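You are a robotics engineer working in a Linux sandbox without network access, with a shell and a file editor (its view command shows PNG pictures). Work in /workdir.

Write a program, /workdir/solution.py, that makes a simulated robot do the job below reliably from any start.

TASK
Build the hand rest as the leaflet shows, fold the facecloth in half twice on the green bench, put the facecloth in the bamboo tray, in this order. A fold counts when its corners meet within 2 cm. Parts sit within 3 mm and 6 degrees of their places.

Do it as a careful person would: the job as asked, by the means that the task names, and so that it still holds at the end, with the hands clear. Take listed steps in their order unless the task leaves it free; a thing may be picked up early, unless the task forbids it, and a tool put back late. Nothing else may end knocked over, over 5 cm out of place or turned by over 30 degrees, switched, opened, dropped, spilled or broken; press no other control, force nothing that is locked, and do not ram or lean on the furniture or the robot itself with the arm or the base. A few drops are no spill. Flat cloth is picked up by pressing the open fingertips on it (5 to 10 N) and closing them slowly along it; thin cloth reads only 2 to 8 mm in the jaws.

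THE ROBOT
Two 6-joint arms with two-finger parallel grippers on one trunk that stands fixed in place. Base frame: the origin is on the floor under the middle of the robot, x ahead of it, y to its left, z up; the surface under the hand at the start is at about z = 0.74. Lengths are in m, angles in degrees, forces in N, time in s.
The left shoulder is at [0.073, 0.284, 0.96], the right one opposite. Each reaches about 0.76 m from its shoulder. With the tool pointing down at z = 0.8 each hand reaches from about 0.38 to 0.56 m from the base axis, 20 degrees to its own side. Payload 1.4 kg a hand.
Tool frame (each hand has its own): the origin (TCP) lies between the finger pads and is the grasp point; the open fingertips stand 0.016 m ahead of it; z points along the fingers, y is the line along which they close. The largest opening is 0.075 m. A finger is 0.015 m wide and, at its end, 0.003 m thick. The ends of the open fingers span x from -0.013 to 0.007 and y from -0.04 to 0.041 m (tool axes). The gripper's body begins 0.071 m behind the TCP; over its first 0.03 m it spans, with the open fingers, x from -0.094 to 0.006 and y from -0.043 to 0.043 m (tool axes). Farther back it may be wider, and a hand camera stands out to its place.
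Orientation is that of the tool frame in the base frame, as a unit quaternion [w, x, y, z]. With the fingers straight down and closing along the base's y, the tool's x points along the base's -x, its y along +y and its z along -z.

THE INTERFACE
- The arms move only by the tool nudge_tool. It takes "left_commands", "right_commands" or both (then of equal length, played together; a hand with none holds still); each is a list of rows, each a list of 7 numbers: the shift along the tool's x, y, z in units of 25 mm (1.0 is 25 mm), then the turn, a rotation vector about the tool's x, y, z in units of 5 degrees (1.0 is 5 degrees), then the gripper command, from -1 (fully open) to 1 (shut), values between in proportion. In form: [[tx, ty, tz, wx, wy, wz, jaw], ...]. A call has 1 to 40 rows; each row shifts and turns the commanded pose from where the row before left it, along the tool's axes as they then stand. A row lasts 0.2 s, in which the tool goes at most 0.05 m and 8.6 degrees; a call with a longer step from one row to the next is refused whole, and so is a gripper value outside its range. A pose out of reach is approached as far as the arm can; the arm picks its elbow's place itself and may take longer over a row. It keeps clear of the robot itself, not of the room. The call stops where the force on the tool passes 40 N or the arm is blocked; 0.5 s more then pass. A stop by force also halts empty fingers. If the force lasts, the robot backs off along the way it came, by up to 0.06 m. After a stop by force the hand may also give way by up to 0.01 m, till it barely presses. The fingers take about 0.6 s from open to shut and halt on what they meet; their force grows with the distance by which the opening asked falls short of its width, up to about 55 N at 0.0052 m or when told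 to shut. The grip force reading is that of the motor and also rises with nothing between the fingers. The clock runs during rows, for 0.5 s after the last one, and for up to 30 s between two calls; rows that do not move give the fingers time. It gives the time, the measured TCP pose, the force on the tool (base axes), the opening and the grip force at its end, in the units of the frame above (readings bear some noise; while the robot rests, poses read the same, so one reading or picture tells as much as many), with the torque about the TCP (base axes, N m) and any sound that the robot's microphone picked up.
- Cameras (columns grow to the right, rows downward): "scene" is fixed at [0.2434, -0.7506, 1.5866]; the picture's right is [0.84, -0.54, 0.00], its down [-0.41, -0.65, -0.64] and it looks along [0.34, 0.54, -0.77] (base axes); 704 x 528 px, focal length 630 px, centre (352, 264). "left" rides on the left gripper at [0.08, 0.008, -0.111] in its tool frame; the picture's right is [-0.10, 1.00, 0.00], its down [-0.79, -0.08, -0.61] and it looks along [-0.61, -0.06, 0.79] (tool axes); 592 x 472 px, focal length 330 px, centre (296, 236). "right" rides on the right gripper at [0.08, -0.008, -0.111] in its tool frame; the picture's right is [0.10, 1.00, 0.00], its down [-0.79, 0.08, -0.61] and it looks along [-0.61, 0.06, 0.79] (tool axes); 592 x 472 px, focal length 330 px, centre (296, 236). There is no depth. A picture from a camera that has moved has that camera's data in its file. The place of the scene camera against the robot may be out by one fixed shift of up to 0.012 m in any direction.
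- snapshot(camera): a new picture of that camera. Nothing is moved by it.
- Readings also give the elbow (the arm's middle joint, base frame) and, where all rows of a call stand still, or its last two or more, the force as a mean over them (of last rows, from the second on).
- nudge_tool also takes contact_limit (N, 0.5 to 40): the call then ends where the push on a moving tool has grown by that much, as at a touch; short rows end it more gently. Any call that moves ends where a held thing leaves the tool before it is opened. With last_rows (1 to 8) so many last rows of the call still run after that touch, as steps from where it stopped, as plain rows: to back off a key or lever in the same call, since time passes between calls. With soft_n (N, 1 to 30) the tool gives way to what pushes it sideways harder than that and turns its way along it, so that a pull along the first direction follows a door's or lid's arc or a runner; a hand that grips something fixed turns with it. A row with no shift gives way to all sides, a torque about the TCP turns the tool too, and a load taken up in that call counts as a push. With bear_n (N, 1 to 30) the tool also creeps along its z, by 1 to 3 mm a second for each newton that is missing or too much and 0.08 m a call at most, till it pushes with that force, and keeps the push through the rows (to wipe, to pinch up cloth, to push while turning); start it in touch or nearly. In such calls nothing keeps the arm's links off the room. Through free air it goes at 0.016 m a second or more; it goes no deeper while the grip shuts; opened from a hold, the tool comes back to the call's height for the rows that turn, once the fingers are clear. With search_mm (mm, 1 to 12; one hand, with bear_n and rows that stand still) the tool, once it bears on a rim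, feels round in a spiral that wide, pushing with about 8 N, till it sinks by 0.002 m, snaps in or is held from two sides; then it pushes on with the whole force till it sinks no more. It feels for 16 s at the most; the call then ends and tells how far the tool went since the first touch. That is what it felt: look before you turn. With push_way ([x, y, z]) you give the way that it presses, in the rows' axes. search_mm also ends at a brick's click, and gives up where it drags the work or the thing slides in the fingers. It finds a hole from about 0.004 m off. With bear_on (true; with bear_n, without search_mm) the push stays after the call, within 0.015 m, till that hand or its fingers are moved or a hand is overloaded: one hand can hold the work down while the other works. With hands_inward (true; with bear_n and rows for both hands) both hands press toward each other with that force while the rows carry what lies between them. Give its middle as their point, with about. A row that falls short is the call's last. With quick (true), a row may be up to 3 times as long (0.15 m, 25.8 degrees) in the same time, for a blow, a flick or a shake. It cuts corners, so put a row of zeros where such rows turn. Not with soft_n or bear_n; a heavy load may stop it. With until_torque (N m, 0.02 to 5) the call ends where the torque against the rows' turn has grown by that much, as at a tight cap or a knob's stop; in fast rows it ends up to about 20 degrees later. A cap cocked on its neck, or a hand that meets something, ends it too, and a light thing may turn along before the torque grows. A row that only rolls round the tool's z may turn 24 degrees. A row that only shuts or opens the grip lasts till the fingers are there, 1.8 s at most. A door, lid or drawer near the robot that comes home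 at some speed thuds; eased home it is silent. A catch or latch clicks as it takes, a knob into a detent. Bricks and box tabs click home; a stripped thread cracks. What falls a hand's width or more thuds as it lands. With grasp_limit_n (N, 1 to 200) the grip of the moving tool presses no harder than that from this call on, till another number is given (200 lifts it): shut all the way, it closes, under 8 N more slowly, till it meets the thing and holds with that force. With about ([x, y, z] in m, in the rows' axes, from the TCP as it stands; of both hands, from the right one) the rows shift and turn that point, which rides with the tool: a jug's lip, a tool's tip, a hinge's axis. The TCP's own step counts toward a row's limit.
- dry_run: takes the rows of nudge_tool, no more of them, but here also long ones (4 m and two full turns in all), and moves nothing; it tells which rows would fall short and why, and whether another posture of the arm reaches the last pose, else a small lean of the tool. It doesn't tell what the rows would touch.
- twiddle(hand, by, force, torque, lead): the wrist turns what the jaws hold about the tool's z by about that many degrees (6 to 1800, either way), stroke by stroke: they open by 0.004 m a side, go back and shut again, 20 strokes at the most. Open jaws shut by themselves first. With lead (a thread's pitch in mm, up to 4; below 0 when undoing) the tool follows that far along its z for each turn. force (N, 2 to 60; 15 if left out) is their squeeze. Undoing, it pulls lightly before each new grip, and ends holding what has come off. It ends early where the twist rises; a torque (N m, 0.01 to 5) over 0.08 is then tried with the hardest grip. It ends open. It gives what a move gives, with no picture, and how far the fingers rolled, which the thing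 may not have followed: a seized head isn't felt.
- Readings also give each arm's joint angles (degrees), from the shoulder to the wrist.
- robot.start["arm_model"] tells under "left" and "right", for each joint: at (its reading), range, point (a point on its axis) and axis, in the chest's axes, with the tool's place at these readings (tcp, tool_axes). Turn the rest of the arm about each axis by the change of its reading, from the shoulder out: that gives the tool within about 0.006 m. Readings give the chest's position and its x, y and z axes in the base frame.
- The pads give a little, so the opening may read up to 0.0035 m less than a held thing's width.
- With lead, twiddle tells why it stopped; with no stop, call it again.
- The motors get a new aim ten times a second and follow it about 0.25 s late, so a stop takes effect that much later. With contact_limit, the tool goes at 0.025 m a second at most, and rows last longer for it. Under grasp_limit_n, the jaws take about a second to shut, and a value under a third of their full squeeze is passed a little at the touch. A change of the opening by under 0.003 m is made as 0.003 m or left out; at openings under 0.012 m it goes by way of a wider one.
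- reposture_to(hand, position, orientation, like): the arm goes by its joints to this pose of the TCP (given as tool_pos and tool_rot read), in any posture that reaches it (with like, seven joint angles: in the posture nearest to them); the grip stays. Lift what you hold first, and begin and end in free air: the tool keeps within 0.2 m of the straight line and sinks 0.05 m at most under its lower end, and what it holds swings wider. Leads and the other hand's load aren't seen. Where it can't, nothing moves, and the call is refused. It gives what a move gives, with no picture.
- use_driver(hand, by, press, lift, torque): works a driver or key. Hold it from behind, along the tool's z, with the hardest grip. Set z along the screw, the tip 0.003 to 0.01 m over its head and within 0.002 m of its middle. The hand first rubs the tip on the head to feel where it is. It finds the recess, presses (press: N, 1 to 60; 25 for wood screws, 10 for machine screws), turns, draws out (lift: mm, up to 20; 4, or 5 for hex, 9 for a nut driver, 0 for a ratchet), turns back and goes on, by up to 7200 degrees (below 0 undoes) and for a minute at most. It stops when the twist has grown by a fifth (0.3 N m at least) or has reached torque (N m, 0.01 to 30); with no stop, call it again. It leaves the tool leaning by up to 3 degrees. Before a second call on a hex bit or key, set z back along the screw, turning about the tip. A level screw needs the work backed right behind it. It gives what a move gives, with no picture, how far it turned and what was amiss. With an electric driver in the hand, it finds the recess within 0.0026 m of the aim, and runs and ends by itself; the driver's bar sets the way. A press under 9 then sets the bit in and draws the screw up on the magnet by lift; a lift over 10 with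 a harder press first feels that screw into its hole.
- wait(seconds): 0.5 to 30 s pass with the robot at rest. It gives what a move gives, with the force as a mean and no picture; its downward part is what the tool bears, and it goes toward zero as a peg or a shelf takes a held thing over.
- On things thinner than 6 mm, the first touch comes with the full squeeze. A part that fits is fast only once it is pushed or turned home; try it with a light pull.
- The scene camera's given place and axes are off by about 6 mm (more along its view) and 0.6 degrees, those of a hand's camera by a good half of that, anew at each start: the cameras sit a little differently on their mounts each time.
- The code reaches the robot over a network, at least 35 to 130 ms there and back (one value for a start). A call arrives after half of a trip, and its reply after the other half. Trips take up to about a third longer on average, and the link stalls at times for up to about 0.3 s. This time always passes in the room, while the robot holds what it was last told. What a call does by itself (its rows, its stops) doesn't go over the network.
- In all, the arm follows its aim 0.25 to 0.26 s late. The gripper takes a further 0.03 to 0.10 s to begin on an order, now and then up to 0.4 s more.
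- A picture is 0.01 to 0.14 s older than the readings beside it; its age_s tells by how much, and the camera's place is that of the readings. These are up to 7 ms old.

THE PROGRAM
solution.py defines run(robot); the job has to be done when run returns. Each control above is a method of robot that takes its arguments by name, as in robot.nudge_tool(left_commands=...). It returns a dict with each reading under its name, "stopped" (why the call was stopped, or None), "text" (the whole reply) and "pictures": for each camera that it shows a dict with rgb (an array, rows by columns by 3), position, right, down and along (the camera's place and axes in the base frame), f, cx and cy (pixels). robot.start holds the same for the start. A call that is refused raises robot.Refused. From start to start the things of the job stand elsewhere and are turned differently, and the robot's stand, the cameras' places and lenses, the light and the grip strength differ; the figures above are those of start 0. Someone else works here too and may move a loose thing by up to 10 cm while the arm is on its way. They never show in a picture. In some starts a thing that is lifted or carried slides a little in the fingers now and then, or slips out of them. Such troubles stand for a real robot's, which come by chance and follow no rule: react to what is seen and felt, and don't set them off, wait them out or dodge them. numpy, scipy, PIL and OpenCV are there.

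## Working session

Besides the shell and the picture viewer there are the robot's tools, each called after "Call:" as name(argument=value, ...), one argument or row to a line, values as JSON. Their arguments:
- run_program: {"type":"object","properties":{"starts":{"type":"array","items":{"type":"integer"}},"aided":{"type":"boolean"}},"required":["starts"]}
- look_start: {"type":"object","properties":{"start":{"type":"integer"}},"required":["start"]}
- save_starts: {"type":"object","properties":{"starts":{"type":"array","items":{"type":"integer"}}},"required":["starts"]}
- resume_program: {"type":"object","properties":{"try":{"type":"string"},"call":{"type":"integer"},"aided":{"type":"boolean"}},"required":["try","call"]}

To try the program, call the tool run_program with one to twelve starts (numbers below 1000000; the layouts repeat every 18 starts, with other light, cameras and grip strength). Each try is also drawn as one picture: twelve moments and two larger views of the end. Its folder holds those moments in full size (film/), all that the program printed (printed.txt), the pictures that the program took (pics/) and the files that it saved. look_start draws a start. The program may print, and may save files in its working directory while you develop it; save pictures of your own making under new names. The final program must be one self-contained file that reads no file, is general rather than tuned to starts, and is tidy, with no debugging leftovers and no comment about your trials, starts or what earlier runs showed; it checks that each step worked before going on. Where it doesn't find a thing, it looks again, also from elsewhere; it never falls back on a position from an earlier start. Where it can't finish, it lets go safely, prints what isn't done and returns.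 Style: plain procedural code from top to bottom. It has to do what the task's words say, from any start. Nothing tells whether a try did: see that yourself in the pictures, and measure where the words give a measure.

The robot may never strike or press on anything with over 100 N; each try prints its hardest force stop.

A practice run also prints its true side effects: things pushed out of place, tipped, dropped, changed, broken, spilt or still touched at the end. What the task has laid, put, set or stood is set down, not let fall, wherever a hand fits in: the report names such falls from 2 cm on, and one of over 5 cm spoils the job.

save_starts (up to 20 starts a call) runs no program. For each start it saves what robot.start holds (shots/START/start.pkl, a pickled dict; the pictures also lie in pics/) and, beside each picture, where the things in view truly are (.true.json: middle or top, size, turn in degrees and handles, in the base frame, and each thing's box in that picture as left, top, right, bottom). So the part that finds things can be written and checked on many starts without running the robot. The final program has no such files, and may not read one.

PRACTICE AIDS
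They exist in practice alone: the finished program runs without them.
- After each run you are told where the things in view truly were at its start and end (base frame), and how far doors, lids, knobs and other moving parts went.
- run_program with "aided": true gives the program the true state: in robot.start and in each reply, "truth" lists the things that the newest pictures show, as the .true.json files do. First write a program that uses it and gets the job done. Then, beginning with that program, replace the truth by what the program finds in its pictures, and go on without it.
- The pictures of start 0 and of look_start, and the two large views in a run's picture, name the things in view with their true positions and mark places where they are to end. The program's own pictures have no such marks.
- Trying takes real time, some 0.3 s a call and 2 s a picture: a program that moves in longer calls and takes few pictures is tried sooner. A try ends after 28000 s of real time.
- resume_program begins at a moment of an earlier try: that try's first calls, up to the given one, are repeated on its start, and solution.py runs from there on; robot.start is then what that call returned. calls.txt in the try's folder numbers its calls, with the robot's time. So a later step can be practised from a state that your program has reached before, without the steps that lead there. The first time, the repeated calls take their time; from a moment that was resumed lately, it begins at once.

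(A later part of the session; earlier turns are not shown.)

```bash
cd /workdir; cat src/j_stow.py; cat exp/e22.py; cat exp/e20.py
```

```text
# ---------------------------------------------------------------- the folded cloth into the tray

STOW_PATH = ((-0.125, 0.24), (-0.125, 0.2), (-0.1, 0.165), (-0.06, 0.13), (-0.015, 0.09), (0.035, 0.048), (0.07, 0.018))


def well():
    return tray() @ frame(np.eye(3), [*WELL_MIDDLE, WELL_FLOOR])


def plan_stow(hand, behind):
    """The diagonal of the well along which the hanging cloth is best laid, and the stops on the way.
    behind: degrees from the tool's heading to where the cloth lay."""
    plans = []
    for diagonal in S.get("diagonals") or range(45, 360, 90):
        onward = way(heading_of(well()[:3, 0]) + diagonal)
        heading = heading_of(-onward) - behind
        for tip in (0, 12, 24):
            stops = [(well()[:3, 3] + s * onward + z * UP, heading, 0, -np.sign(behind) * tip) for s, z in STOW_PATH]
            poses = [leaning(hand, *stop) for stop in stops[1::2] + stops[-1:]]
            flaps = np.array([p + s * np.cross(UP, onward) - 0.07 * UP for p, *_ in stops[:4] for s in (-0.09, -0.05, 0.05, 0.09)])
            cost = 0.3 * tip + 1500 * max(0, 0.015 - gap_to(flaps, *rest_box()))
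            cost += 15 * max(0, 5 - min(slack(hand, T) for T in poses)) + np.degrees(np.arccos(min(1, -poses[-1][2, 2]))) / 2
            cost += 3 * max(0, *[abs(wrap(heading - heading_of(stop[0] - S["arm"][hand]["base"]))) - 105 for stop in stops])
            poses.append(shifted(poses[-1], 0.02 * onward))
            cost += 3000 * max(0, 0.018 - min(gap_to(apply(T, gripper_points(0.05)), *rest_box()) for T in poses))
            plans.append((cost, onward, stops))
    log('  stow', [round(p[0]) for p in plans])  #dev
    return min(plans, key=lambda plan: plan[0])[1:]


def stow(hand, cloth):
    """Pinch all four layers where the cloth's corners meet, lift it, take it over and lay it out in the well."""
    corners = box_of(cloth)
    ahead, left = axes_of(corners)
    inward = unit(left - ahead)
    if seize(hand, corners[1], inward, (0, 0), 30, GRIPS[4]) is None:
        return
    cshow('pinched'); snap('right', 'held')  #dev
    onward, stops = plan_stow(hand, wrap(heading_of(inward) - facing(hand)))
    start, end, base = tips(here(hand)), stops[0][0], S["arm"][hand]["base"]
    top = start + 0.06 * inward
    top = top - max(0, np.linalg.norm((top - base)[:2]) - 0.48) * unit((top - base) * [1, 1, 0]) + 0.225 * UP
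    over_rest = beyond(np.linspace(top, end, 20), *rest_box()).min() < 0.07
    twists = wrap(facing(hand) - heading_of(top - base)), wrap(stops[0][1] - heading_of(end - base))
    path = [(start + (top - start) * s, facing(hand)) for s in (0.25, 0.5, 0.75, 1.0)]
    for s in np.linspace(0, 1, 7):
        p = top + s * (end - top)
        p[2] = BENCH_Z + 0.32 if over_rest else p[2]
        path.append((p, heading_of(p - base) + twists[0] + s * (twists[1] - twists[0]), 0, s * stops[0][3]))
    carry({hand: path}, 0.1)
    log('  lifted', opening(hand), over_rest); cshow('hang')  #dev
    carry({hand: stops}, 0.07)
    log('  laid', opening(hand), mm(tips(here(hand)) - stops[-1][0])); cshow('laid'); snap('right', 'held')  #dev
    let_go([hand], onward, *S.get('release', (0.0, 0.05)))

def job(robot):
    global well
    dev_begin(robot); start_filter(S['robot'].start)
    S.update(loose=[], built={}, bamboo={}, bench=0, cloth=None, pulls=0)
    view = find_tray(S['robot'].start); note_parts(view); first = view['hand']
    note_bench(chart(view))
    park(first); meet_tray(other(first))
    S['loose'] = []; S['built'] = {k: dict(kind=SEATS[k][0], T=inverse(tray()) @ frame(tray()[:3, :3], apply(tray(), SEATS[k][1]))) for k in range(5)}
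    c = survey()
    for k in range(9):
        S['squares'] = squares()
        cshow('state')
        where = spread_out(c)
        if where is None: break
        c = survey(where)
    else:
        return
    F = strip_place()
    first_fold(c, F)
    cshow('folded')
    c = survey(apply(F, [0.15, 0.075, 0])); box_log(c)
    if c['area'] > 0.056: return
    second_fold(c)
    cshow('folded')
    c = survey(c['middle']); box_log(c)
    for k in range(3):
        if c['area'] > 0.030: return
        park('left')
        corners = box_of(c); ahead, left = axes_of(corners)
        W = frame(turn(UP, heading_of(ahead)), [0.40, 0.02 + max(0, F[1, 3]), BENCH_Z]); well = lambda: W
        S["diagonals"] = [-45]
        S['release'] = [(0.0, 0.05), (0.0, 0.03), (0.0, 0.065)][(k + int(S['now']['t'])) % 3]
        log('CYCLE', k, S['release'])
        stow('right', c)
        cshow('stowed')
        c = survey(W[:3, 3]); box_log(c)
    park('right'); park('left')

def run(robot):
    try:
        job(robot)
    except Exception as e:
        import traceback
        log('FAILED', traceback.format_exc()[-700:])

def box_log(c):
    log('BOX', mm(np.linalg.norm(box_of(c) - np.roll(box_of(c), 1, 0), axis=1)[:2]), round(c['area'], 4))

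def job(robot):
    dev_begin(robot); start_filter(S['robot'].start)
    S.update(loose=[], built={}, bamboo={}, bench=0, cloth=None)
    view = find_tray(S['robot'].start); note_parts(view); first = view['hand']
    note_bench(chart(view))
    build_hand_rest(first)
    park(first); meet_tray(other(first))
    c = survey()
    for k in range(9):
        S['squares'] = squares()
        cshow('state')
        where = spread_out(c)
        if where is None: break
        c = survey(where)
    else:
        return
    first_fold(c)
    cshow('folded')
    c = survey(apply(strip_place(), [0.15, 0.075, 0])); box_log(c)
    if c['area'] > 0.056: return
    second_fold(c)
    cshow('folded')
    c = survey(c['middle']); box_log(c)
    if c['area'] > 0.033: return
    park('left')
    overview('right')
    stow('right', c)
    cshow('stowed')
    c = survey(well()[:3, 3]); box_log(c)
    park('right'); park('left')

def run(robot):
    try:
        job(robot)
    except Exception as e:
        import traceback
        log('FAILED', traceback.format_exc()[-700:])
```

```bash
cd /workdir; cat src/a_base.py; cat src/f_reach.py
```

```text
import cv2
import numpy as np
from scipy import ndimage
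from scipy.optimize import least_squares
from scipy.spatial.transform import Rotation

UP = np.array([0.0, 0.0, 1.0])
HANDS = ("left", "right")
MAX_OPENING = 0.075
TIP = 0.016
S = {}


class Unfinished(Exception):
    """A step that could not be brought about."""


# ---------------------------------------------------------------- geometry

def unit(v):
    v = np.asarray(v, float)
    return v / max(np.linalg.norm(v), 1e-12)


def wrap(angle, period=360.0):
    return (angle + period / 2) % period - period / 2


def way(heading):
    return np.array([np.cos(np.radians(heading)), np.sin(np.radians(heading)), 0.0])


def heading_of(v):
    return float(np.degrees(np.arctan2(v[1], v[0])))


def turn(axis, degrees):
    return Rotation.from_rotvec(unit(axis) * np.radians(degrees)).as_matrix()


def ramp(value, zero, one):
    return np.clip((value - zero) / (one - zero), 0, 1)


def rotvec(R):
    return Rotation.from_matrix(R).as_rotvec()


def frame(R, p):
    T = np.eye(4)
    T[:3, :3] = R
    T[:3, 3] = p
    return T


def inverse(T):
    return frame(T[:3, :3].T, -T[:3, :3].T @ T[:3, 3])


def apply(T, points):
    return np.asarray(points, float) @ T[:3, :3].T + T[:3, 3]


def shifted(T, v):
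    return frame(T[:3, :3], T[:3, 3] + v)


def nudge(x):
    """The pose for a shift and a rotation vector."""
    return frame(Rotation.from_rotvec(x[3:]).as_matrix(), x[:3])


def offset(A, B):
    """The shift and rotation vector, in A's axes, that lead to B."""
    D = inverse(A) @ B
    return np.concatenate([D[:3, 3], rotvec(D[:3, :3])])


def spread(*sizes):
    """Covariance of a pose from its three shifts (m) and three turns (degrees)."""
    return np.diag((np.concatenate([sizes[:3], np.radians(sizes[3:])]) + 1e-7) ** 2)


def blend(A, B, s):
    R = A[:3, :3] @ Rotation.from_rotvec(s * rotvec(A[:3, :3].T @ B[:3, :3])).as_matrix()
    return frame(R, (1 - s) * A[:3, 3] + s * B[:3, 3])


def down_pose(p, heading, pitch=0.0, roll=0.0):
    """Fingers down, camera looking along heading; pitch swings the tips that way, roll to its left."""
    ahead, left = way(heading), way(heading + 90)
    R = np.column_stack([-ahead, left, -UP])
    return frame(turn(ahead, roll) @ turn(left, -pitch) @ R, p)


# ---------------------------------------------------------------- arm model

def read_arm_model(start):
    chest = frame(np.array(start["chest axes"]).T, start["chest position"])
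    S["arm"] = {}
    for hand in HANDS:
        model = start["arm_model"][hand]
        P, A, at = apply(chest, model["point"]), np.array(model["axis"]), model["at"]
        wrist = P[5] + A[5] * np.dot(P[6] - P[5], A[5])
        upper, fore = P[3] - P[1], P[4] - P[3]
        bend = np.degrees(np.arccos(np.dot(unit(upper), unit(fore))))
        S["arm"][hand] = dict(
            base=np.array([P[0][0], P[0][1], P[1][2]]), offset=np.linalg.norm((P[1] - P[0])[:2]),
            links=[np.linalg.norm(v) for v in (upper, fore, wrist - P[4])],
            wrist=np.array(model["tool_axes"]) @ (wrist - apply(chest, model["tcp"])),
            kink=at[3] - bend, range=np.array(model["range"])[[0, 1, 3, 4, 5, 6]], sign=A[0][2])


def joints(hand, T):
    """Joint angles for a tool pose and the length by which the arm could still stretch."""
    arm = S["arm"][hand]
    l1, l2, l3 = arm["links"]
    z = T[:3, 2]
    w = apply(T, arm["wrist"]) - arm["base"]
    azimuth = heading_of(w)
    out, side = way(azimuth), way(azimuth + 90)
    slope = np.arctan2(z @ out, z[2]) % (2 * np.pi)
    r = w @ out - arm["offset"] - l3 * np.sin(slope)
    h = w[2] - l3 * np.cos(slope)
    d = np.hypot(r, h)
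    bend = np.arccos(np.clip((d * d - l1 * l1 - l2 * l2) / (2 * l1 * l2), -1, 1))
    q2 = np.degrees(np.arctan2(r, h) - np.arctan2(l2 * np.sin(bend), l1 + l2 * np.cos(bend)))
    q3 = np.degrees(bend) + arm["kink"]
    q5 = 90 - np.degrees(np.arcsin(np.clip(z @ side, -1, 1))) * arm["sign"]
    y0 = unit(side - z * (z @ side))
    q6 = np.degrees(np.arctan2(np.cross(y0, T[:3, 1]) @ z, y0 @ T[:3, 1])) * arm["sign"]
    return np.array([azimuth * arm["sign"], q2, q3, np.degrees(slope) - q2 - q3, q5, q6]), l1 + l2 - d


def tool_at(hand, q):
    """The tool pose for these joint angles."""
    arm = S["arm"][hand]
    out, side = way(q[0] * arm["sign"]), way(q[0] * arm["sign"] + 90)
    slopes = np.radians([q[1], q[1] + q[2] - arm["kink"], q[1] + q[2] + q[3]])
    links = np.outer(np.sin(slopes), out) + np.outer(np.cos(slopes), UP)
    swing = np.radians(90 - q[4]) * arm["sign"]
    z = np.cos(swing) * links[2] + np.sin(swing) * side
    y = turn(z, q[5] * arm["sign"]) @ unit(side - z * (z @ side))
    R = np.column_stack([np.cross(y, z), y, z])
    return frame(R, arm["base"] + arm["offset"] * out + arm["links"] @ links - R @ arm["wrist"])


def joint_axes(hand, T):
    """A point on each joint's axis and its direction, with the tool at T."""
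    arm = S["arm"][hand]
    l1, l2, l3 = arm["links"]
    q = joints(hand, T)[0]
    out, side = way(q[0] * arm["sign"]), way(q[0] * arm["sign"] + 90)
    link = lambda angle: np.sin(np.radians(angle)) * out + np.cos(np.radians(angle)) * UP
    shoulder, wrist = arm["base"] + arm["offset"] * out, apply(T, arm["wrist"])
    last = link(q[1] + q[2] + q[3])
    points = [arm["base"], shoulder, shoulder + l1 * link(q[1]), wrist - l3 * last, wrist, wrist]
    return np.array(points), np.array([UP, side, side, side, np.cross(side, last), T[:3, 2]])


def bent(hand, T, angles):
    """The tool's pose once the joints have turned on by these angles (radians)."""
    points, axes = joint_axes(hand, T)
    for point, R in zip(points[::-1], Rotation.from_rotvec(axes * angles[:, None]).as_matrix()[::-1]):
        T = frame(R, point - R @ point) @ T
    return T


# ---------------------------------------------------------------- moving

def take(reply):
    S["now"] = reply
    return reply


def pose(hand):
    w, x, y, z = S["now"][hand + "_tool_rot"]
    return frame(Rotation.from_quat([x, y, z, w]).as_matrix(), S["now"][hand + "_tool_pos"])


def opening(hand):
    return S["now"][hand + "_opening"]


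def jaw_value(width):
    return float(np.clip(1 - 2 * width / MAX_OPENING, -1, 1))


def row(A, B, width):
    D = inverse(A) @ B
    return [*map(float, D[:3, 3] / 0.025), *map(float, np.degrees(rotvec(D[:3, :3])) / 5), jaw_value(width)]


def play(paths, widths=None, **options):
    """Run each hand through its list of commanded poses, one a row."""
    rows = {}
    for hand, path in paths.items():
        asked = np.broadcast_to((widths or {}).get(hand, S["jaw"][hand]), len(path))
        rows[hand] = [row(A, B, w) for A, B, w in zip([S["aim"][hand]] + list(path), path, asked)]
        S["jaw"][hand] = float(asked[-1])
    count = len(next(iter(rows.values())))
    for i in range(0, count, 40):
        reply = take(S["robot"].nudge_tool(**{h + "_commands": r[i:i + 40] for h, r in rows.items()}, **options))
        reply["short"] = "out of reach" in reply["text"]
        if reply["stopped"] or reply["short"]:
            log_cut(reply)  #dev
            break
    for hand, path in paths.items():
        S["aim"][hand] = pose(hand) if reply["stopped"] or reply["short"] or options.get("bear_n") else path[-1]
    return reply


def route(legs, speed, spin=30.0):
    """For each hand, poses along straight legs through its goals, in step with each other and eased at both ends."""
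    knots = {hand: [S["aim"][hand]] + list(goals) for hand, goals in legs.items()}
    times = np.max([[max(np.linalg.norm(B[:3, 3] - A[:3, 3]) / speed, np.degrees(np.linalg.norm(offset(A, B)[3:])) / spin, 1e-6)
                     for A, B in zip(poses, poses[1:])] for poses in knots.values()], axis=0)
    ends = np.concatenate([[0], np.cumsum(times)])
    n = int(np.ceil(ends[-1] / 0.2)) + 2
    steps = np.minimum(np.minimum(np.arange(n) + 1, n - np.arange(n)), 2.0) ** 1.3
    stages = np.interp(np.cumsum(steps) / steps.sum() * ends[-1], ends, np.arange(len(ends)) - 1e-9)
    return {hand: [blend(poses[int(s)], poses[int(s) + 1], s % 1) for s in stages] for hand, poses in knots.items()}


def sweep(hand, A, B):
    """Poses from A to B with the joints turning evenly."""
    a, b = joints(hand, A)[0], joints(hand, B)[0]
    return [tool_at(hand, a + s * (b - a)) for s in np.linspace(0, 1, int(np.abs(b - a).max() / 8) + 3)[1:-1]] + [B]


def move(hand, *goals, speed=0.18, width=None, **options):
    return play(route({hand: goals}, speed), None if width is None else {hand: width}, **options)


def set_jaws(hand, width, rows=1, **options):
    widths = np.linspace(S["jaw"][hand], width, rows + 1)[1:]
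    return play({hand: [S["aim"][hand]] * rows}, {hand: widths}, **options)


def begin(robot):
    S.clear()
    S["robot"] = robot
    take(robot.start)
    read_arm_model(robot.start)
    S["aim"] = {hand: pose(hand) for hand in HANDS}
    S["jaw"] = {hand: MAX_OPENING for hand in HANDS}


# ---------------------------------------------------------------- moving among things

def box_points(low, high, step):
    grid = np.stack(np.meshgrid(*[np.linspace(a, b, int((b - a) / step) + 2) for a, b in zip(low, high)]), -1).reshape(-1, 3)
    return grid[(np.isclose(grid, low) | np.isclose(grid, high)).any(1)]


FINGER_POINTS = np.vstack([FINGER_OUT[:1], FINGER_IN[:2], walk(FINGER_OUT, 0.008)[0], walk(FINGER_IN, 0.008)[0]])
BODY_POINTS = np.vstack([box_points((-0.094, -0.055, -0.10), (0.008, 0.055, -0.071), 0.022),
                         box_points((-0.08, -0.036, -0.21), (-0.008, 0.036, -0.13), 0.04),
                         box_points((0.03, -0.025, -0.135), (0.10, 0.025, -0.095), 0.03)])


def gripper_points(width):
    finger = FINGER_POINTS + [0, width / 2, 0]
    return np.vstack([finger, finger * [1, -1, 1], BODY_POINTS])


OPEN_GRIPPER = gripper_points(MAX_OPENING)


def slack(hand, T):
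    """Degrees left to the nearest joint stop; a nearly straight arm and the robot's own stand count as stops."""
    arm, (q, stretch), points = S["arm"][hand], joints(hand, T), apply(T, OPEN_GRIPPER)
    q = q - np.degrees(S["x"][ARM[hand]][JOINTS]) * [arm["sign"], 1, 1, 1, arm["sign"], arm["sign"]]
    stand = np.maximum(np.maximum(points[:, 0] - 0.167, points[:, 2] - 0.877), np.abs(points[:, 1]) - 0.425).min()
    column = np.linalg.norm(points[:, :2] - arm["base"][:2], axis=1).min() - 0.078
    elbow = 150 + 16 * ramp(T[2, 3], 0.9, 0.84) - q[2]
    return min((q - arm["range"][:, 0]).min(), (arm["range"][:, 1] - q).min(), elbow, 1000 * min(stretch - 0.008, stand, column))


def within_reach(hand, T):
    """T, with the tool leaning outward as little as the arm needs to get there."""
    axis = way(heading_of(T[:3, 3] - S["arm"][hand]["base"]) - 90)
    options = [frame(turn(axis, lean) @ T[:3, :3], T[:3, 3]) for lean in range(0, 43, 3)]
    return max(options, key=lambda P: min(slack(hand, P), 3.0))


def rest_box():
    """The room that the finished hand rest takes up."""
    return tray() @ frame(np.eye(3), REST_BOX[0]), REST_BOX[1]


def obstacles(but=None):
    if not S["bamboo"]:
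        return []
    parts = [rest_box()] if len(S["built"]) == len(SEATS) else part_boxes(but)
    return parts + [(tray() @ frame(np.eye(3), middle), size) for middle, size in TRAY_BOXES]


def gap_to(points, B, size):
    gap = np.abs((points - B[:3, 3]) @ B[:3, :3]) - np.array(size) / 2
    return (np.linalg.norm(np.maximum(gap, 0), axis=1) + np.minimum(gap.max(1), 0)).min()


def clearance(points, boxes):
    """The least distance from these points to the boxes and the bench."""
    return min([points[:, 2].min() - BENCH_Z] + [gap_to(points, *box) for box in boxes])


def go(hand, *goals, **options):
    """Straight legs to true poses."""
    return move(hand, *[reading_for(hand, goal) for goal in goals], **options)


def travel(hand, goal, load=None, width=None, speed=0.2, but=None):
    """Rise as little as is needed to clear everything, swing over, and come down to goal."""
    boxes, points = obstacles(but), gripper_points(max(S["jaw"][hand], opening(hand), width or 0))
    if S["cloth"]:
        boxes.append((frame(np.eye(3), S["cloth"]["middle"]), (0.36, 0.36, 0.07)))
    points = points if load is None else np.vstack([points, load])
    for _ in range(3):
        start = here(hand)
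        for height in np.arange(min(start[2, 3], goal[2, 3]), 1.2, 0.01):
            A, B = (within_reach(hand, shifted(T, UP * (height - T[2, 3]))) if height > T[2, 3] else T for T in (start, goal))
            path = sweep(hand, A, B)
            checks = [blend(P, Q, s) for P, Q in zip([A] + path, path) for s in (0, 0.5, 1)]
            if all(clearance(apply(T, points), boxes) > 0.014 for T in checks):
                break
        A, B = reading_for(hand, A), reading_for(hand, B)
        if height > start[2, 3] and width and start[2, 3] < BENCH_Z + 0.06:
            move(hand, A, speed=speed)
        reply = move(hand, *[A][:int(height > start[2, 3])], *sweep(hand, A, B), speed=speed, width=width)
        if not (reply["short"] or reply["stopped"]) or np.linalg.norm(pose(hand)[:3, 3] - B[:3, 3]) < 0.02:
            return go(hand, goal, speed=speed) if height > goal[2, 3] else reply
    return reply


def correct(hand, goal):
    """Add what the soft arm still lacks of goal to its command."""
    miss = offset(pose(hand), reading_for(hand, goal))
    return move(hand, S["aim"][hand] @ nudge(miss), speed=0.06)


def settle(hand, goal, within=0.0012, tries=3):
    for _ in range(tries):
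        miss = offset(here(hand), goal)
        if np.linalg.norm(miss[:3]) + 0.04 * np.linalg.norm(miss[3:]) < within or correct(hand, goal)["stopped"]:
            break


def ease_off(hand):
    """Take the push off what the hand bears on: a stop on touch sets its command to where it is."""
    for _ in range(3):
        if move(hand, shifted(S["aim"][hand], -0.008 * UP), speed=0.02, contact_limit=0.5)["stopped"]:
            break


def rise(hand, height, speed=0.08):
    """Lift straight up by at least about this much."""
    top = pose(hand)[2, 3] + height
    for _ in range(4):
        if pose(hand)[2, 3] < top - 0.006:
            reply = move(hand, shifted(S["aim"][hand], (top - pose(hand)[2, 3]) * UP), speed=speed)
            if reply["stopped"] or reply["short"]:
                break


def vantage(hand, target, distance, swing=0.0):
    """A pose from which the hand's camera sees target above the fingers, or as near to one as the arm gets."""
    base, options = S["arm"][hand]["base"], []
    for more in np.arange(0, 0.3, 0.03):
        for pitch in range(-20, 45, 5):
            T = down_pose([0, 0, 0], heading_of(target - base) + swing, pitch)
            T = shifted(T, target - apply(T @ S["mount"][hand], (distance + more) * unit([0, -0.27, 1])))
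            room = min(slack(hand, T) - 8, 500 * (np.linalg.norm((T[:3, 3] - base)[:2]) - 0.16), 500 * (T[0, 3] - 0.16))
            options.append((abs(pitch) + 300 * more - 20 * min(room, 0), T))
    return min(options, key=lambda option: option[0])[1]


def parking(hand):
    base = S["arm"][hand]["base"]
    heading = 45 * np.sign(base[1])
    return down_pose(base * [1, 1, 0] + 0.24 * way(heading) + 0.97 * UP, heading)


def park(hand):
    if np.linalg.norm(here(hand)[:3, 3] - parking(hand)[:3, 3]) > 0.04:
        travel(hand, parking(hand), width=MAX_OPENING, speed=0.25)


def other(hand):
    return HANDS[1 - HANDS.index(hand)]
```

```bash
cd /workdir; cat src/h_cloth.py; cat src/z_dev.py; cat src/c_things.py
```

```text
# ---------------------------------------------------------------- seeing the cloth and the free bench

CLOTH_Z = BENCH_Z + 0.004
MAP_LOW, MAP_HIGH, MAP_STEP = np.array([-0.05, -0.55]), np.array([0.95, 0.95]), 0.0025
UNSEEN, OTHER, GREEN, PINK = range(4)


def colours(view):
    """Each pixel's class: the bench's green, the cloth's pink or something else."""
    red, yellow, _ = np.moveaxis(tints(view["smooth"]), -1, 0)
    green = (red < -0.05) & (yellow - red > 0.21)
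    pink = (red > 0.14) & (red - 1.6 * yellow > 0.14)
    classes = np.select([pink, green], [PINK, GREEN], OTHER).astype(np.uint8)
    paint_boxes(classes, view, part_boxes(), OTHER)
    return classes * view["free"]


def chart(view, z=CLOTH_Z):
    """The picture's classes laid out on the bench."""
    _, pixels, seen = top_view(view, z, MAP_LOW, MAP_HIGH, MAP_STEP)
    return sample(colours(view), pixels, nearest=True) * seen


def cells(points):
    """The chart's column and row for places on the bench."""
    return ((np.asarray(points)[..., :2] - MAP_LOW) / MAP_STEP)[..., ::-1]


def places(columns_rows, z=CLOTH_Z):
    xy = MAP_LOW + MAP_STEP * np.asarray(columns_rows, float)[..., ::-1]
    return np.concatenate([xy, np.full_like(xy[..., :1], z)], -1)


def disc(radius):
    return cv2.getStructuringElement(cv2.MORPH_ELLIPSE, (2 * int(round(radius / MAP_STEP)) + 1,) * 2)


def cloth_in(classes):
    """The cloth in a chart: its cells, outline, area and middle, and the places where it runs out of sight."""
    pink = cv2.morphologyEx((classes == PINK).astype(np.uint8), cv2.MORPH_CLOSE, disc(0.0025))
    contours = cv2.findContours(pink, cv2.RETR_EXTERNAL, cv2.CHAIN_APPROX_NONE)[0]
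    contour = max(contours, key=cv2.contourArea, default=None)
    if contour is None or cv2.contourArea(contour) * MAP_STEP ** 2 < 0.003:
        return None
    mask = cv2.drawContours(np.zeros_like(pink), [contour], 0, 1, -1)
    outline = places(contour[:, 0])
    hidden = sample(cv2.dilate((classes == UNSEEN).astype(np.uint8), disc(0.005)), contour[:, 0], nearest=True) > 0
    return dict(mask=mask, outline=outline, area=mask.sum() * MAP_STEP ** 2, hidden=outline[hidden],
                middle=places(np.argwhere(mask).mean(0)[::-1]))


def lookout(hand, target, avoid=None):
    """A high pose from which the camera sees the bench round target as steeply and as freely as may be."""
    base, options = S["arm"][hand]["base"], []
    for swing in range(-90, 91, 30):
        for pitch in range(-30, 31, 10):
            for roll in range(-30, 31, 10):
                R = down_pose([0, 0, 0], heading_of(target - base) + swing, pitch, roll)
                ray = apply(R @ S["mount"][hand], unit([0, -0.27, 1])) - (R @ S["mount"][hand])[:3, 3]
                for distance in (0.55, 0.48):
                    T = shifted(R, target - distance * ray - (R @ S["mount"][hand])[:3, 3])
                    cost = np.degrees(np.arccos(-ray[2])) + 150 * (0.55 - distance) + 0.05 * abs(swing)
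                    cost += 20 * max(0, 6 - slack(hand, T)) + 500 * max(0, 0.2 - T[0, 3])
                    if avoid is not None:
                        cost += max(0, 60 - np.degrees(np.linalg.norm(offset(avoid, T)[3:])))
                    options.append((cost, T))
    return min(options, key=lambda option: option[0])[1]


def meet_tray(hand):
    """Calibrate the second hand on the tray, as far as it gets a good view of it."""
    for T in (vantage(hand, tray()[:3, 3], 0.40), lookout(hand, tray()[:3, 3]), vantage(hand, tray()[:3, 3], 0.46, 25)):
        travel(hand, T, width=MAX_OPENING, speed=0.25)
        view = look(hand)
        fit = see_tray(view, part_boxes(), need=0.8, tries=80)
        log('meet', hand, round(fit['share'], 2), fit['count'])  #dev
        note_bench(chart(view))
        if fit["good"]:
            return note_bamboo(view)


def nearest_hand(p):
    return min(HANDS, key=lambda hand: np.linalg.norm(p - S["arm"][hand]["base"]))


def survey(target=None):
    """Look from above, and elsewhere if need be, till the whole cloth is seen; gives the cloth."""
    spots = [np.array([x, y, CLOTH_Z]) for x, y in ((0.45, 0.2), (0.3, 0.55), (0.45, -0.15), (0.6, 0.45), (0.3, -0.5))]
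    classes, T, cloth, hand = None, None, None, None
    for _ in range(7):
        if target is None:
            guess = cloth_in(chart(view_of(S["robot"].snapshot(camera="scene")["pictures"]["scene"]))) if len(spots) == 5 else None
            spots = [guess["middle"]] * bool(guess) + spots if guess else spots
            target, classes = spots.pop(0), None
        if classes is None and (hand is None or hand != nearest_hand(target)):
            hand = nearest_hand(target)
            park(other(hand))
        T = lookout(hand, target, T)
        travel(hand, T, width=MAX_OPENING, speed=0.25)
        view = look(hand)
        see_tray(view, part_boxes(), need=0.8)
        new = chart(view)
        note_bench(new)
        cloth = cloth_in(new)
        classes = new if classes is None or (cloth and not len(cloth["hidden"])) else np.where(classes == UNSEEN, new, classes)
        cloth = cloth_in(classes)
        log('  survey', hand, cloth and (round(float(cloth['area']), 4), len(cloth['hidden']), cloth['middle'][:2]))  #dev
        if cloth and len(cloth["hidden"]) < 4:
            break
        target = cloth and (cloth["middle"] + cloth["hidden"].mean(0)) / 2
    if not cloth:
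        raise Unfinished("the facecloth was not found")
    S["cloth"] = cloth
    return cloth


def note_bench(classes):
    """Add a chart to what is known of the bench, and find what stands on it besides the tray."""
    S["bench"] = np.maximum(S["bench"], np.minimum(classes, GREEN))
    free = cv2.morphologyEx((S["bench"] == GREEN).astype(np.uint8), cv2.MORPH_CLOSE, disc(0.008))
    S["free"] = cv2.morphologyEx(free, cv2.MORPH_OPEN, disc(0.012))
    rest = np.zeros_like(free)
    if S["free"].any():
        cv2.fillConvexPoly(rest, cv2.convexHull(cv2.findNonZero(S["free"])), 1)
    S["free"] = cv2.morphologyEx(S["free"] | rest & (S["bench"] == UNSEEN), cv2.MORPH_CLOSE, disc(0.008))
    corners = apply(tray(), ring(np.add(TRAY_SIZE[:2], 0.09), 0.02, 0)[0])
    cv2.fillConvexPoly(rest, np.round(cells(corners)).astype(np.int32), 0)
    rest[:int(cells([0.3, 0])[1])] = 0
    rest = cv2.morphologyEx(rest * (S["bench"] == OTHER) * (1 - free), cv2.MORPH_OPEN, disc(0.015))
    S["distance"] = cv2.distanceTransform(1 - rest, cv2.DIST_L2, 3) * MAP_STEP


def corners_of(cloth, arm=0.03):
    """The outline's corners in turn: place, inward direction, angle and index on the outline."""
    outline = walk(np.vstack([cloth["outline"], cloth["outline"][:1]]), 0.002)[0]
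    outline = ndimage.gaussian_filter1d(outline, 1.0, axis=0, mode="wrap")
    if np.cross(outline, np.roll(outline, -1, 0))[:, 2].sum() < 0:
        outline = outline[::-1]
    n = int(arm / 0.002)
    ahead, back = np.roll(outline, -n, 0) - outline, np.roll(outline, n, 0) - outline
    angles = np.degrees(np.arctan2(np.cross(ahead, back)[:, 2], (ahead * back).sum(1))) % 360
    peaks = np.flatnonzero((angles == ndimage.minimum_filter1d(angles, 2 * n, mode="wrap")) & (angles < 150))
    return outline, [dict(p=outline[k], inward=unit(unit(ahead[k]) + unit(back[k])), angle=angles[k], index=k) for k in peaks]


def sharp_corner(view, p):
    """The square corner of the cloth near p in this picture, where its two straight edges meet; None if there is none."""
    cloth = cloth_in(chart(view))
    if not cloth:
        return None
    outline, corners = corners_of(cloth)
    seen = np.linalg.norm(outline[:, None] - np.vstack([cloth["hidden"], [9, 9, 9]]), axis=2).min(1) > 0.004
    for corner in sorted(corners, key=lambda c: np.linalg.norm(c["p"] - p)):
        lines = []
        for sign in (1, -1):
            k = (corner["index"] + sign * np.arange(5, 35)) % len(outline)
            arc = outline[k[np.cumprod(seen[k]) > 0]]
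            if len(arc) >= 8:
                along = np.linalg.svd(arc - arc.mean(0))[2][0]
                lines.append((arc.mean(0), along * np.sign(along @ (arc[-1] - arc[0]))))
        if len(lines) == 2 and abs(lines[0][1] @ lines[1][1]) < 0.6 and np.linalg.norm(corner["p"] - p) < 0.05:
            (a, u), (b, v) = lines
            s = np.linalg.solve(np.column_stack([u, -v])[:2], (b - a)[:2])[0]
            return dict(corner, p=a + s * u, inward=unit(u + v))
    return None


# ---------------------------------------------------------------- dev only
import pickle, time, os
np.set_printoptions(precision=4, suppress=True, linewidth=200)
NAME = {'leg': 'brass leg', 'bridge': 'walnut bridge', 'cushion': 'wrist cushion'}

def truth(name, key='centre'):
    return [t for t in S.get('truth') or [] if t['name'] == NAME.get(name, name) and key in t]

def tframe(t): return frame(turn(UP, t['yaw']), t['centre'])

def log(*a):
    with open('log.txt', 'a') as f: print(f"[{S['now']['t']:6.1f}]", *a, file=f)

def slim(r): return {k: v for k, v in r.items() if k not in ('pictures', 'truth', 'arm_model')}

class Spy:
    def __init__(self, robot):
        self.r = robot; self.Refused = robot.Refused; self.start = robot.start; self.n = 0
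        if 'arm_model' not in self.start:
            self.start = dict(self.start, arm_model=pickle.load(open('/workdir/shots/0/start.pkl', 'rb'))['arm_model'])
    def snapshot(self, camera):
        r = self.r.snapshot(camera=camera); self.n += 1
        if 'truth' in r: S['truth'] = r['truth']
        import inspect as _inspect
        tag = S.pop('tag', None) or [f.function for f in _inspect.stack(0)[1:] if f.function not in ('look', 'snap', '<listcomp>', '<dictcomp>')][0]
        keep = {k: S[k] for k in S if k not in ('robot', 'now', 'truth', 'arm', 'views')}
        p = dict(r['pictures'][camera]); p['rgb'] = np.asarray(p['rgb'], np.uint8)
        pickle.dump(dict(pic=p, cam=camera, tag=tag, truth=r.get('truth'), now=slim(S['now']), S=keep), open(f'snap_{self.n:03d}_{camera}_{tag}.pkl', 'wb'))
        return r
    def __getattr__(self, name):
        def call(**kw):
            r = getattr(self.r, name)(**kw)
            with open('calls.pkl', 'ab') as f: pickle.dump(dict(name=name, kw=kw, reply=slim(r), aim=dict(S['aim'])), f)
            return r
        return call

def snap(cam, tag=''):
    S['tag'] = tag
    return S['robot'].snapshot(camera=cam)['pictures'][cam]

def dev_begin(robot):
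    spy = Spy(robot); begin(spy); S['truth'] = robot.start.get('truth')

def show(tag, hand):
    r = S['now']
    D = inverse(S['aim'][hand]) @ pose(hand)
    log(f"{tag:10s} {hand[0]} p={here(hand)[:3,3] if 'x' in S else pose(hand)[:3,3]} err={((pose(hand)[:3,3]-S['aim'][hand][:3,3])*1000).round(1)} rot={np.degrees(rotvec(D[:3,:3])).round(1)} F={r[hand+'_contact_force']} open={r[hand+'_opening']} ff={r[hand+'_finger_force']} stop={r['stopped']}")

def mm(x): return (np.array(x) * [1000, 1000, 1000, 57.3, 57.3, 57.3][:len(x)]).round(1)

def in_tray(kind):
    t = truth('bamboo tray')
    if not t: return []
    T = tframe(t[0])
    return [(mm(apply(inverse(T), p['centre'])).tolist(), round(wrap(p['yaw'] - t[0]['yaw'], 180)), p.get('tilt')) for p in truth(kind)]

def off_truth(kind, T):
    t = truth('bamboo tray')
    if not t or not truth(kind): return ''
    mine = apply(inverse(tray()), T[:3, 3])
    return 'err ' + str(mm(min((mine - apply(inverse(tframe(t[0])), p['centre']) for p in truth(kind)), key=np.linalg.norm)))

def cloth():
    t = truth('facecloth')
    return t[0] if t else None

def cshow(tag, cam='scene'):
    if not S.get('truth'): return
    snap(cam, tag); c = cloth()
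    if c:
        C = np.array(c['own_corners'])
        log('TRUTH', tag, 'open', c.get('lies_open'), 'top', c.get('top_z'), (C * 1000).round().astype(int).tolist(), 'sides', (np.linalg.norm(C - np.roll(C, -1, 0), axis=1) * 1000).round().astype(int).tolist(), {k: v for k, v in c.items() if k not in ('name', 'box', 'corners', 'centre', 'top_z', 'own_corners', 'lies_open')} or '')
    return c

def prepare(robot):
    dev_begin(robot); start_filter(S['robot'].start)
    S.update(loose=[], built={}, bamboo={}, bench=0, cloth=None)
    view = find_tray(S['robot'].start); note_parts(view); first = view['hand']
    note_bench(chart(view))
    park(first)
    meet_tray(other(first))
    return first

def log_cut(reply):
    import re
    why = re.findall(r'\(row \d+: ([^)]*)\)', reply['text'])[:1] or str(reply['stopped'])[:90]
    if 'force on the tool changed' not in str(why) and S.get('cut') != str(why)[:25] + str(int(reply['t'] / 8)):
        S['cut'] = str(why)[:25] + str(int(reply['t'] / 8)); log('  cut short:', why)

def revive(robot, folder, t=None):
    import glob
    dev_begin(robot)
    rs = [pickle.load(open(f, 'rb')) for f in sorted(glob.glob('/workdir/runs/' + folder + '/snap_*'))]
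    r = [r for r in rs if r['now']['t'] <= S['now']['t'] + 0.3][-1]
    S.update(r['S']); S['truth'] = r['truth']

def vlog(*a):
    if S.get('verbose'): log(*a)

def next_params():
    L = open('/workdir/exp/queue.txt').read().splitlines()
    open('/workdir/exp/queue.txt', 'w').write('\n'.join(L[1:]))
    P = eval('dict(' + L[0] + ')'); revive(P.pop('robot', None) or S['pending'], P['src']); log('PARAMS', L[0])
    return P

def box_log(c):
    log('BOX', mm(np.linalg.norm(box_of(c) - np.roll(box_of(c), 1, 0), axis=1)[:2]), round(c['area'], 4))


# ---------------------------------------------------------------- the kit (each frame in the middle of its part)

BENCH_Z = 0.74
TRAY_SIZE = (0.235, 0.286, 0.022)
WELL_SIZE, WELL_MIDDLE, WELL_FLOOR = (0.219, 0.209), (0.0, -0.031), -0.004
HOLES, HOLE_WIDTH = ((-0.0697, 0.1105), (0.0697, 0.1105)), 0.0243
POCKETS, POCKET_SIZE = ((-0.0507, 0.0), (0.0507, 0.0)), (0.0813, 0.0396)
SIZE = dict(leg=(0.0228, 0.0228, 0.070), bridge=(0.198, 0.0495, 0.019), cushion=(0.080, 0.038, 0.024))

TRAY_EDGES = join(
    edge(ring(TRAY_SIZE[:2], 0.0115, 0.0099)), edge(ring((0.234, 0.2855), 0.0115, -0.011), facing=1),
    edge(ring(WELL_SIZE, 0.006, 0.0098, WELL_MIDDLE), bright=1),
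    *[edge(ring((HOLE_WIDTH, HOLE_WIDTH), HOLE_WIDTH / 2, 0.0095, hole), bright=1) for hole in HOLES])
TOP_EDGES = dict(bridge=join(*[edge(ring(POCKET_SIZE, 0.0, 0.008, pocket, 0.003), bright=1) for pocket in POCKETS]),
                 cushion=edge(ring(SIZE["cushion"][:2], 0.003, -0.007, step=0.003), facing=1, bright=-1))


def body(size, layers):
    """Points on a convex part, from its layers: height, inset and corner radius."""
    angles = [way(a) for a in np.arange(0, 360, 10) + 5]
    return np.array([np.sign(d) * [size[0] / 2 - inset - r, size[1] / 2 - inset - r, 0] + r * d + z * UP
                     for z, inset, r in layers for d in angles])


SURFACE = dict(
    leg=body(SIZE["leg"], [(s * z, inset, 0.0114 - inset) for s in (-1, 1) for z, inset in ((0.035, 0.0015), (0.0335, 0))]),
    bridge=body(SIZE["bridge"], [(-0.0095, 0, 0.005), (0.0088, 0, 0.005), (0.0095, 0.0007, 0.0043)]),
    cushion=body(SIZE["cushion"], [(-0.0115, 0.0002, 0.003), (-0.007, 0, 0.003), (0.006, 0.0006, 0.006),
                                   (0.009, 0.0015, 0.005), (0.011, 0.004, 0.003), (0.0117, 0.007, 0.0)]))


def edges_of(kind, squeeze=1.0):
    """The edges of a part as a function of the eye's place; squeeze: the share of its width left in a grip."""
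    scale = np.array([1.0, squeeze, 1.0])

    def edges(eye):
        outline = silhouette(SURFACE[kind] * scale, eye, 0.002 if kind == "leg" else 0.003)
        if kind in TOP_EDGES and eye[2] > 0.02:
            return join(outline, dict(TOP_EDGES[kind], p=TOP_EDGES[kind]["p"] * scale))
        return outline
    return edges


# The places in the order of the leaflet: the part, its middle in the tray's frame and how deep it sinks in.
SEATS = [("leg", (*HOLES[0], 0.031), 0.015), ("leg", (*HOLES[1], 0.031), 0.015), ("bridge", (0.0, HOLES[0][1], 0.065), 0.0105),
         ("cushion", (POCKETS[0][0], HOLES[0][1], 0.081), 0.0055), ("cushion", (POCKETS[1][0], HOLES[0][1], 0.081), 0.0055)]
TRAY_BOXES = [((0, 0.108, 0), (0.235, 0.070, 0.022)), ((0, -0.139, 0), (0.235, 0.008, 0.022)), ((0, 0, -0.0075), (0.235, 0.286, 0.007)),
              ((-0.1135, 0, 0), (0.008, 0.286, 0.022)), ((0.1135, 0, 0), (0.008, 0.286, 0.022))]
REST_BOX = ((0.0, HOLES[0][1], 0.041), (*SIZE["bridge"][:2], 0.104))
```

```bash
cd /workdir; cat exp/l2.sh; cat exp/f2.py; python3 exp/f2.py 034 0,19,8,3,22,12,33,23,29,16,2,14 2>&1 | cut -c1-220 | head -60
```

```text
#!/bin/bash
# l2.sh run starts : compact log from the first fold on
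for s in ${2//,/ }; do echo "== $s"; awk '/^\[.*\] strip/{f=1} f||/FAILED/' /workdir/runs/$1_start$s/log.txt | grep -v -E 'survey|TRUTH|^\[.*\] (pair|strip)| tray ' | sed -E 's/shut (l|r)[a-z]* \[[^]]*\] \[[^]]*\]/shut/; s/^\[ ?([0-9]*)\.[0-9]\]//; s/seize (l|r)[a-z]* \[[^]]*\]/\1/; s/([0-9])\. /\1 /g; s/([0-9])\.\]/\1]/g; s/(0\.[0-9]{4})[0-9]*/\1/g; s/miss .*/landed/' | tr '\n' ';' | sed -E 's/ +/ /g' | cut -c1-${W:-900}; echo; done
# corner offsets at each TRUTH line from the first fold on: f2.py run starts
import re,sys,ast,numpy as np,itertools
for s in sys.argv[2].split(','):
    txt=open(f'/workdir/runs/{sys.argv[1]}_start{s}/log.txt').read()
    k=txt.find('] strip')
    if k<0: print(s,'no fold'); continue
    L=[(m.group(1),np.array(ast.literal_eval(m.group(2)),float)) for m in re.finditer(r'TRUTH (\w+) open \S+ top \S+ (\[\[.*?\]\])',txt[k:])]
    out=[]; o=None; f=lambda v:'(%d,%d,%d)'%tuple(v)
    for tag,C in L:
        if tag=='opened': continue
        D=np.linalg.norm(C[:,None,:2]-C[:,:2],axis=2)
        if tag=='state': o=None; out.append('|'); continue
        if o is None and tag=='hang':
            near=np.argsort(C[:,0]); n=sorted(near[:2],key=lambda i:C[i,2]); fa=sorted(near[2:],key=lambda i:C[i,2]); o=[n[0],n[1],fa[0],fa[1]]; R=None
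            out.append('hang z %d %d'%(C[o[0],2]-740,C[o[2],2]-740)); continue
        if o is None: continue
        C=C[o]
        if R is None:
            a=C[2]-C[0]; a[2]=0; w=np.linalg.norm(a); a/=w; R=np.array([a,np.cross([0,0,1],a),[0,0,1]]); out.append('w%d yaw%d z%d,%d'%(w,np.degrees(np.arctan2(a[1],a[0])),C[0,2]-743,C[2,2]-743)); continue
        C=C@R.T
        if D.max()>230:
            if tag!='over': out.append(tag[:4]+' N'+f(C[1]-C[0])+' F'+f(C[3]-C[2]))
        elif tag in ('laid','touch','hang') and out[-1][:4] not in ('pinc','hang','touc') or D.max()>60 and tag=='laid': out.append('laid N'+f(C[1]-C[0])+' F'+f(C[3]-C[2]))
        elif tag not in ('touch',): out.append(tag[:4]+' '+(f(C[3]-C[2])+f(C[1]-C[2])+f(C[0]-C[2]) if tag in('folded','over') or '-v' in sys.argv else '')+' [%d]'%D.max())
    print(s,'; '.join(out))
0 hang z 20 36; w293 yaw4 z1,10; fold N(6,5,6) F(3,0,6); pinc N(-3,6,17) F(0,0,6); laid N(0,5,17) F(-1,0,6); over (-2,0,10)(-32,6,29)(-33,0,11) [33]; fold (-2,-1,6)(-4,8,22)(-25,-5,15) [26]; pinc  [23]; hang  [20]; laid 
19 hang z 31 26; w296 yaw2 z0,1; fold N(4,0,6) F(5,0,11); pinc N(-3,-2,19) F(1,-1,7); laid N(0,-3,19) F(1,-1,7); over (1,-1,6)(-19,5,46)(-18,10,27) [23]; fold (2,0,6)(21,7,14)(-4,-4,18) [28]; pinc  [26]; hang  [25]; laid
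8 hang z 27 29; w294 yaw0 z2,7; fold N(11,4,6) F(7,4,5); pinc N(-2,1,13) F(5,2,5); laid N(0,1,13) F(5,2,5); over (4,0,7)(-24,1,33)(-24,0,20) [29]; fold (5,2,6)(9,7,27)(-11,-14,22) [30]; pinc  [22]; hang  [22]; laid  [26]
3 hang z 24 31; w297 yaw8 z0,8; fold N(5,0,6) F(2,1,5); pinc N(-1,-2,13) F(2,1,6); laid N(0,-2,13) F(2,1,6); over (1,1,6)(-27,-3,39)(-28,0,25) [29]; fold (1,1,5)(4,-5,16)(-13,-14,16) [21]; stow  [21]; stow  [21]; stow  [
22 hang z 34 33; w294 yaw4 z2,9; fold N(2,-5,5) F(1,-3,7); pinc N(-1,-3,0) F(-1,-2,6); laid N(0,-3,1) F(-1,-3,7); over (0,-3,6)(-48,-15,14)(-47,-11,13) [50]; fold (0,-3,6)(-22,-19,24)(-31,-21,21) [38]; pinc  [36]; hang  
12 hang z 30 31; w293 yaw4 z8,0; fold N(11,-5,-1) F(7,1,11); pinc N(1,-5,6) F(8,2,12); laid N(2,-4,6) F(7,1,10); over (7,2,7)(-42,-29,27)(-43,-23,21) [59]; fold (7,3,8)(2,-16,8)(-24,-33,18) [48]; pinc  [44]; hang  [210];
33 hang z 27 53; w290 yaw10 z0,12; fold N(11,-6,5) F(0,-2,9); pinc N(-2,-10,7) F(0,-3,9); laid N(2,-9,14) F(0,-2,9); over (1,-1,8)(-72,-39,21)(-74,-29,8) [83]; fold (0,-2,8)(-40,-49,-2)(-59,-48,1) [76]; stow  [81]; stow 
23 hang z 18 67; w294 yaw9 z0,2; fold N(-2,3,7) F(-3,-23,16); pinc N(0,2,6) F(-9,-24,16); laid N(0,1,7) F(-13,-24,15); over (-4,-25,16)(-71,7,36)(-72,5,29) [75]; fold (-5,-25,19)(-41,0,15)(-62,0,21) [63]; stow  [63]; sto
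29 hang z 38 28; w293 yaw6 z0,2; fold N(7,-6,18) F(5,0,6); fold N(-3,-6,12) F(-1,0,6)
16 hang z 41 38; w292 yaw-3 z4,9; fold N(13,-8,18) F(7,-2,9); fold N(4,-9,11) F(7,-2,8)
2 hang z 43 40; w295 yaw3 z1,10; fold N(12,-10,19) F(6,3,6); fold N(3,-10,14) F(6,2,6)
14 hang z 40 30; w291 yaw3 z2,4; fold N(11,-7,18) F(2,0,17); fold N(2,-8,21) F(4,0,16)
```

```bash
cd /workdir; cat exp/v12.py; cat exp/v15.py; cat dev.py; ls runs | tail -15
```

```text
# scene crops round the cloth: v12.py run starts tags(last occurrences, comma) [half size]
exec(open('/workdir/dev.py').read())
ims=[];labels=[]; tags=sys.argv[3].split(','); H=int(sys.argv[4]) if len(sys.argv)>4 else 80
for s in sys.argv[2].split(','):
    fs=sorted(glob.glob(f'/workdir/runs/{sys.argv[1]}_start{s}/snap_*'))
    for tag in tags:
        name,_,k=tag.partition(':'); m=[f for f in fs if f.endswith('scene_'+name+'.pkl')]
        try: r=load(m[int(k or -1)])
        except IndexError: ims.append(np.zeros((10,10,3),np.uint8)); labels.append(''); continue
        v=view_of(r['pic']); c=things(r,'facecloth')
        u=project(v,np.array([c[0]['centre']]))[0] if c else np.array([300,250])
        ims.append(cv2.resize(cv2.getRectSubPix(v['rgb'],(2*H,2*H),tuple(map(float,u))),(300,300),interpolation=cv2.INTER_CUBIC)); labels.append(f'{s} {tag}')
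sheet(ims,'/workdir/pics/a.png',len(tags),1.0,labels)
# pictures after the k-th scene_<tag> snap: v15.py run starts tag:k cam_tag[:n],... [half]
exec(open('/workdir/dev.py').read())
ims=[];labels=[]; tags=sys.argv[4].split(','); H=int(sys.argv[5]) if len(sys.argv)>5 else 0; Z=int(os.environ.get('Z',400))
for s in sys.argv[2].split(','):
    fs=sorted(glob.glob(f'/workdir/runs/{sys.argv[1]}_start{s}/snap_*'))
    name,_,k=sys.argv[3].partition(':'); i=[j for j,f in enumerate(fs) if f.endswith('scene_'+name+'.pkl')]
    if len(i)<=int(k or 0): continue
    fs=fs[i[int(k or 0)]:]
    for tag in tags:
        name,_,k=tag.partition(':'); m=[f for f in fs if f.endswith('_'+name+'.pkl')]
        try: f=m[int(k or 0)]
        except IndexError: ims.append(np.zeros((10,10,3),np.uint8)); labels.append(''); continue
        r,v=recall(f); im=v['rgb'].copy(); c=things(r,'facecloth')
        if c:
            u=project(v,np.array(c[0]['own_corners']))
            if H:
                m=np.median(u,0) if r['cam']!='scene' else project(v,np.array([c[0]['centre']]))[0]; h=H if r['cam']!='scene' else 70
                im=cv2.resize(cv2.getRectSubPix(im,(2*h,2*h),tuple(map(float,m))),(Z,Z),interpolation=cv2.INTER_CUBIC); u=(u-m)*Z/2/h+Z/2
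            if os.environ.get('DOTS','1')=='1':
              for p in u: cv2.circle(im,tuple(np.clip(p,-9999,9999).round().astype(int).tolist()),2,(0,0,255),-1)
        ims.append(im); labels.append(f'{s} {tag}')
sheet(ims,'/workdir/pics/a.png',int(os.environ.get('COLS',len(tags))),float(os.environ.get('SC',1)),labels)
import glob, pickle, json, sys, os
src=''.join(open(f).read() for f in sorted(glob.glob('/workdir/src/[a-y]_*.py')))
exec(compile(src,'lib','exec'))
np.set_printoptions(precision=4, suppress=True, linewidth=200)
def load(f): return pickle.load(open(f,'rb'))
def start(s): return load(f'/workdir/shots/{s}/start.pkl')
class _R: pass
_r=_R(); _r.start=start(0); begin(_r); start_filter(_r.start)
def sheet(ims, path, cols=3, scale=1.0, labels=None):
    h=max(i.shape[0] for i in ims); w=max(i.shape[1] for i in ims)
    rows=(len(ims)+cols-1)//cols
    M=np.zeros((rows*h,cols*w,3),np.uint8)
    for k,i in enumerate(ims):
        if i.ndim==2: i=np.dstack([i]*3)
        M[(k//cols)*h:(k//cols)*h+i.shape[0],(k%cols)*w:(k%cols)*w+i.shape[1]]=i
        if labels: cv2.putText(M,str(labels[k]),((k%cols)*w+4,(k//cols)*h+int(14/scale)),cv2.FONT_HERSHEY_SIMPLEX,0.45/scale,(255,255,0),max(1,int(1/scale)))
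    if scale!=1: M=cv2.resize(M,None,fx=scale,fy=scale,interpolation=cv2.INTER_AREA if scale<1 else cv2.INTER_CUBIC)
    cv2.imwrite(path,M[...,::-1])
def tframe(t): return frame(turn(UP,t['yaw']), t['centre'])
def things(r,name): return [t for t in r['truth'] if t['name']==name and 'centre' in t]
def rview(r):
    S['now']=r['now']
    return view_of(r['pic']) if r['cam']=='scene' else hand_view(r['cam'],r['pic'])
def restart(s):
    st=start(s) if isinstance(s,int) else s
    _r.start=st; begin(_r); start_filter(st)
def draw(v, items, k=2, rows=None, mask=False):
    im=cv2.resize(v['rgb'],None,fx=k,fy=k,interpolation=cv2.INTER_CUBIC)
    if mask:
        cs,_=cv2.findContours(cv2.resize(v['free'],None,fx=k,fy=k,interpolation=cv2.INTER_NEAREST),cv2.RETR_LIST,cv2.CHAIN_APPROX_NONE); cv2.drawContours(im,cs,-1,(255,0,255),1)
    for it in items:
        X,u,a,b=seen_edges(v,it[0],it[1],it[2] if len(it)>2 else [])
        for q in u: cv2.circle(im,tuple(np.round(((q+0.5)*k-0.5)*16).astype(int)),int(16*max(1,k/2)),it[3] if len(it)>3 else (0,60,255),-1,cv2.LINE_AA,4)
    return im[:int(rows*k)] if rows else im
NAME={'brass leg':'leg','walnut bridge':'bridge','wrist cushion':'cushion'}
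def calls(d):
    out=[]
    with open(d+'/calls.pkl','rb') as f:
        try:
            while True: out.append(pickle.load(f))
        except EOFError: return out
def recall(f):
    """restore the program's state at a snapshot and give the view"""
    r=load(f); S['fingers seen']=dict(left=True,right=True); S.update(r['S']); S['truth']=r['truth']
    if isinstance(S.get('built'),list): S['built']=dict(enumerate(S['built']))
    return r,rview(r)
def log(*a): pass
def mm(x): return (np.array(x)*[1000,1000,1000,57.3,57.3,57.3][:len(x)]).round(1)
def in_tray(k): return []
def off_truth(*a): return ''
def show(*a): pass
S.update(loose=[],built={},bamboo={})
032_start33
032_start8
033_start19
034_start0
034_start12
034_start14
034_start16
034_start19
034_start2
034_start22
034_start23
034_start29
034_start3
034_start33
034_start8
```

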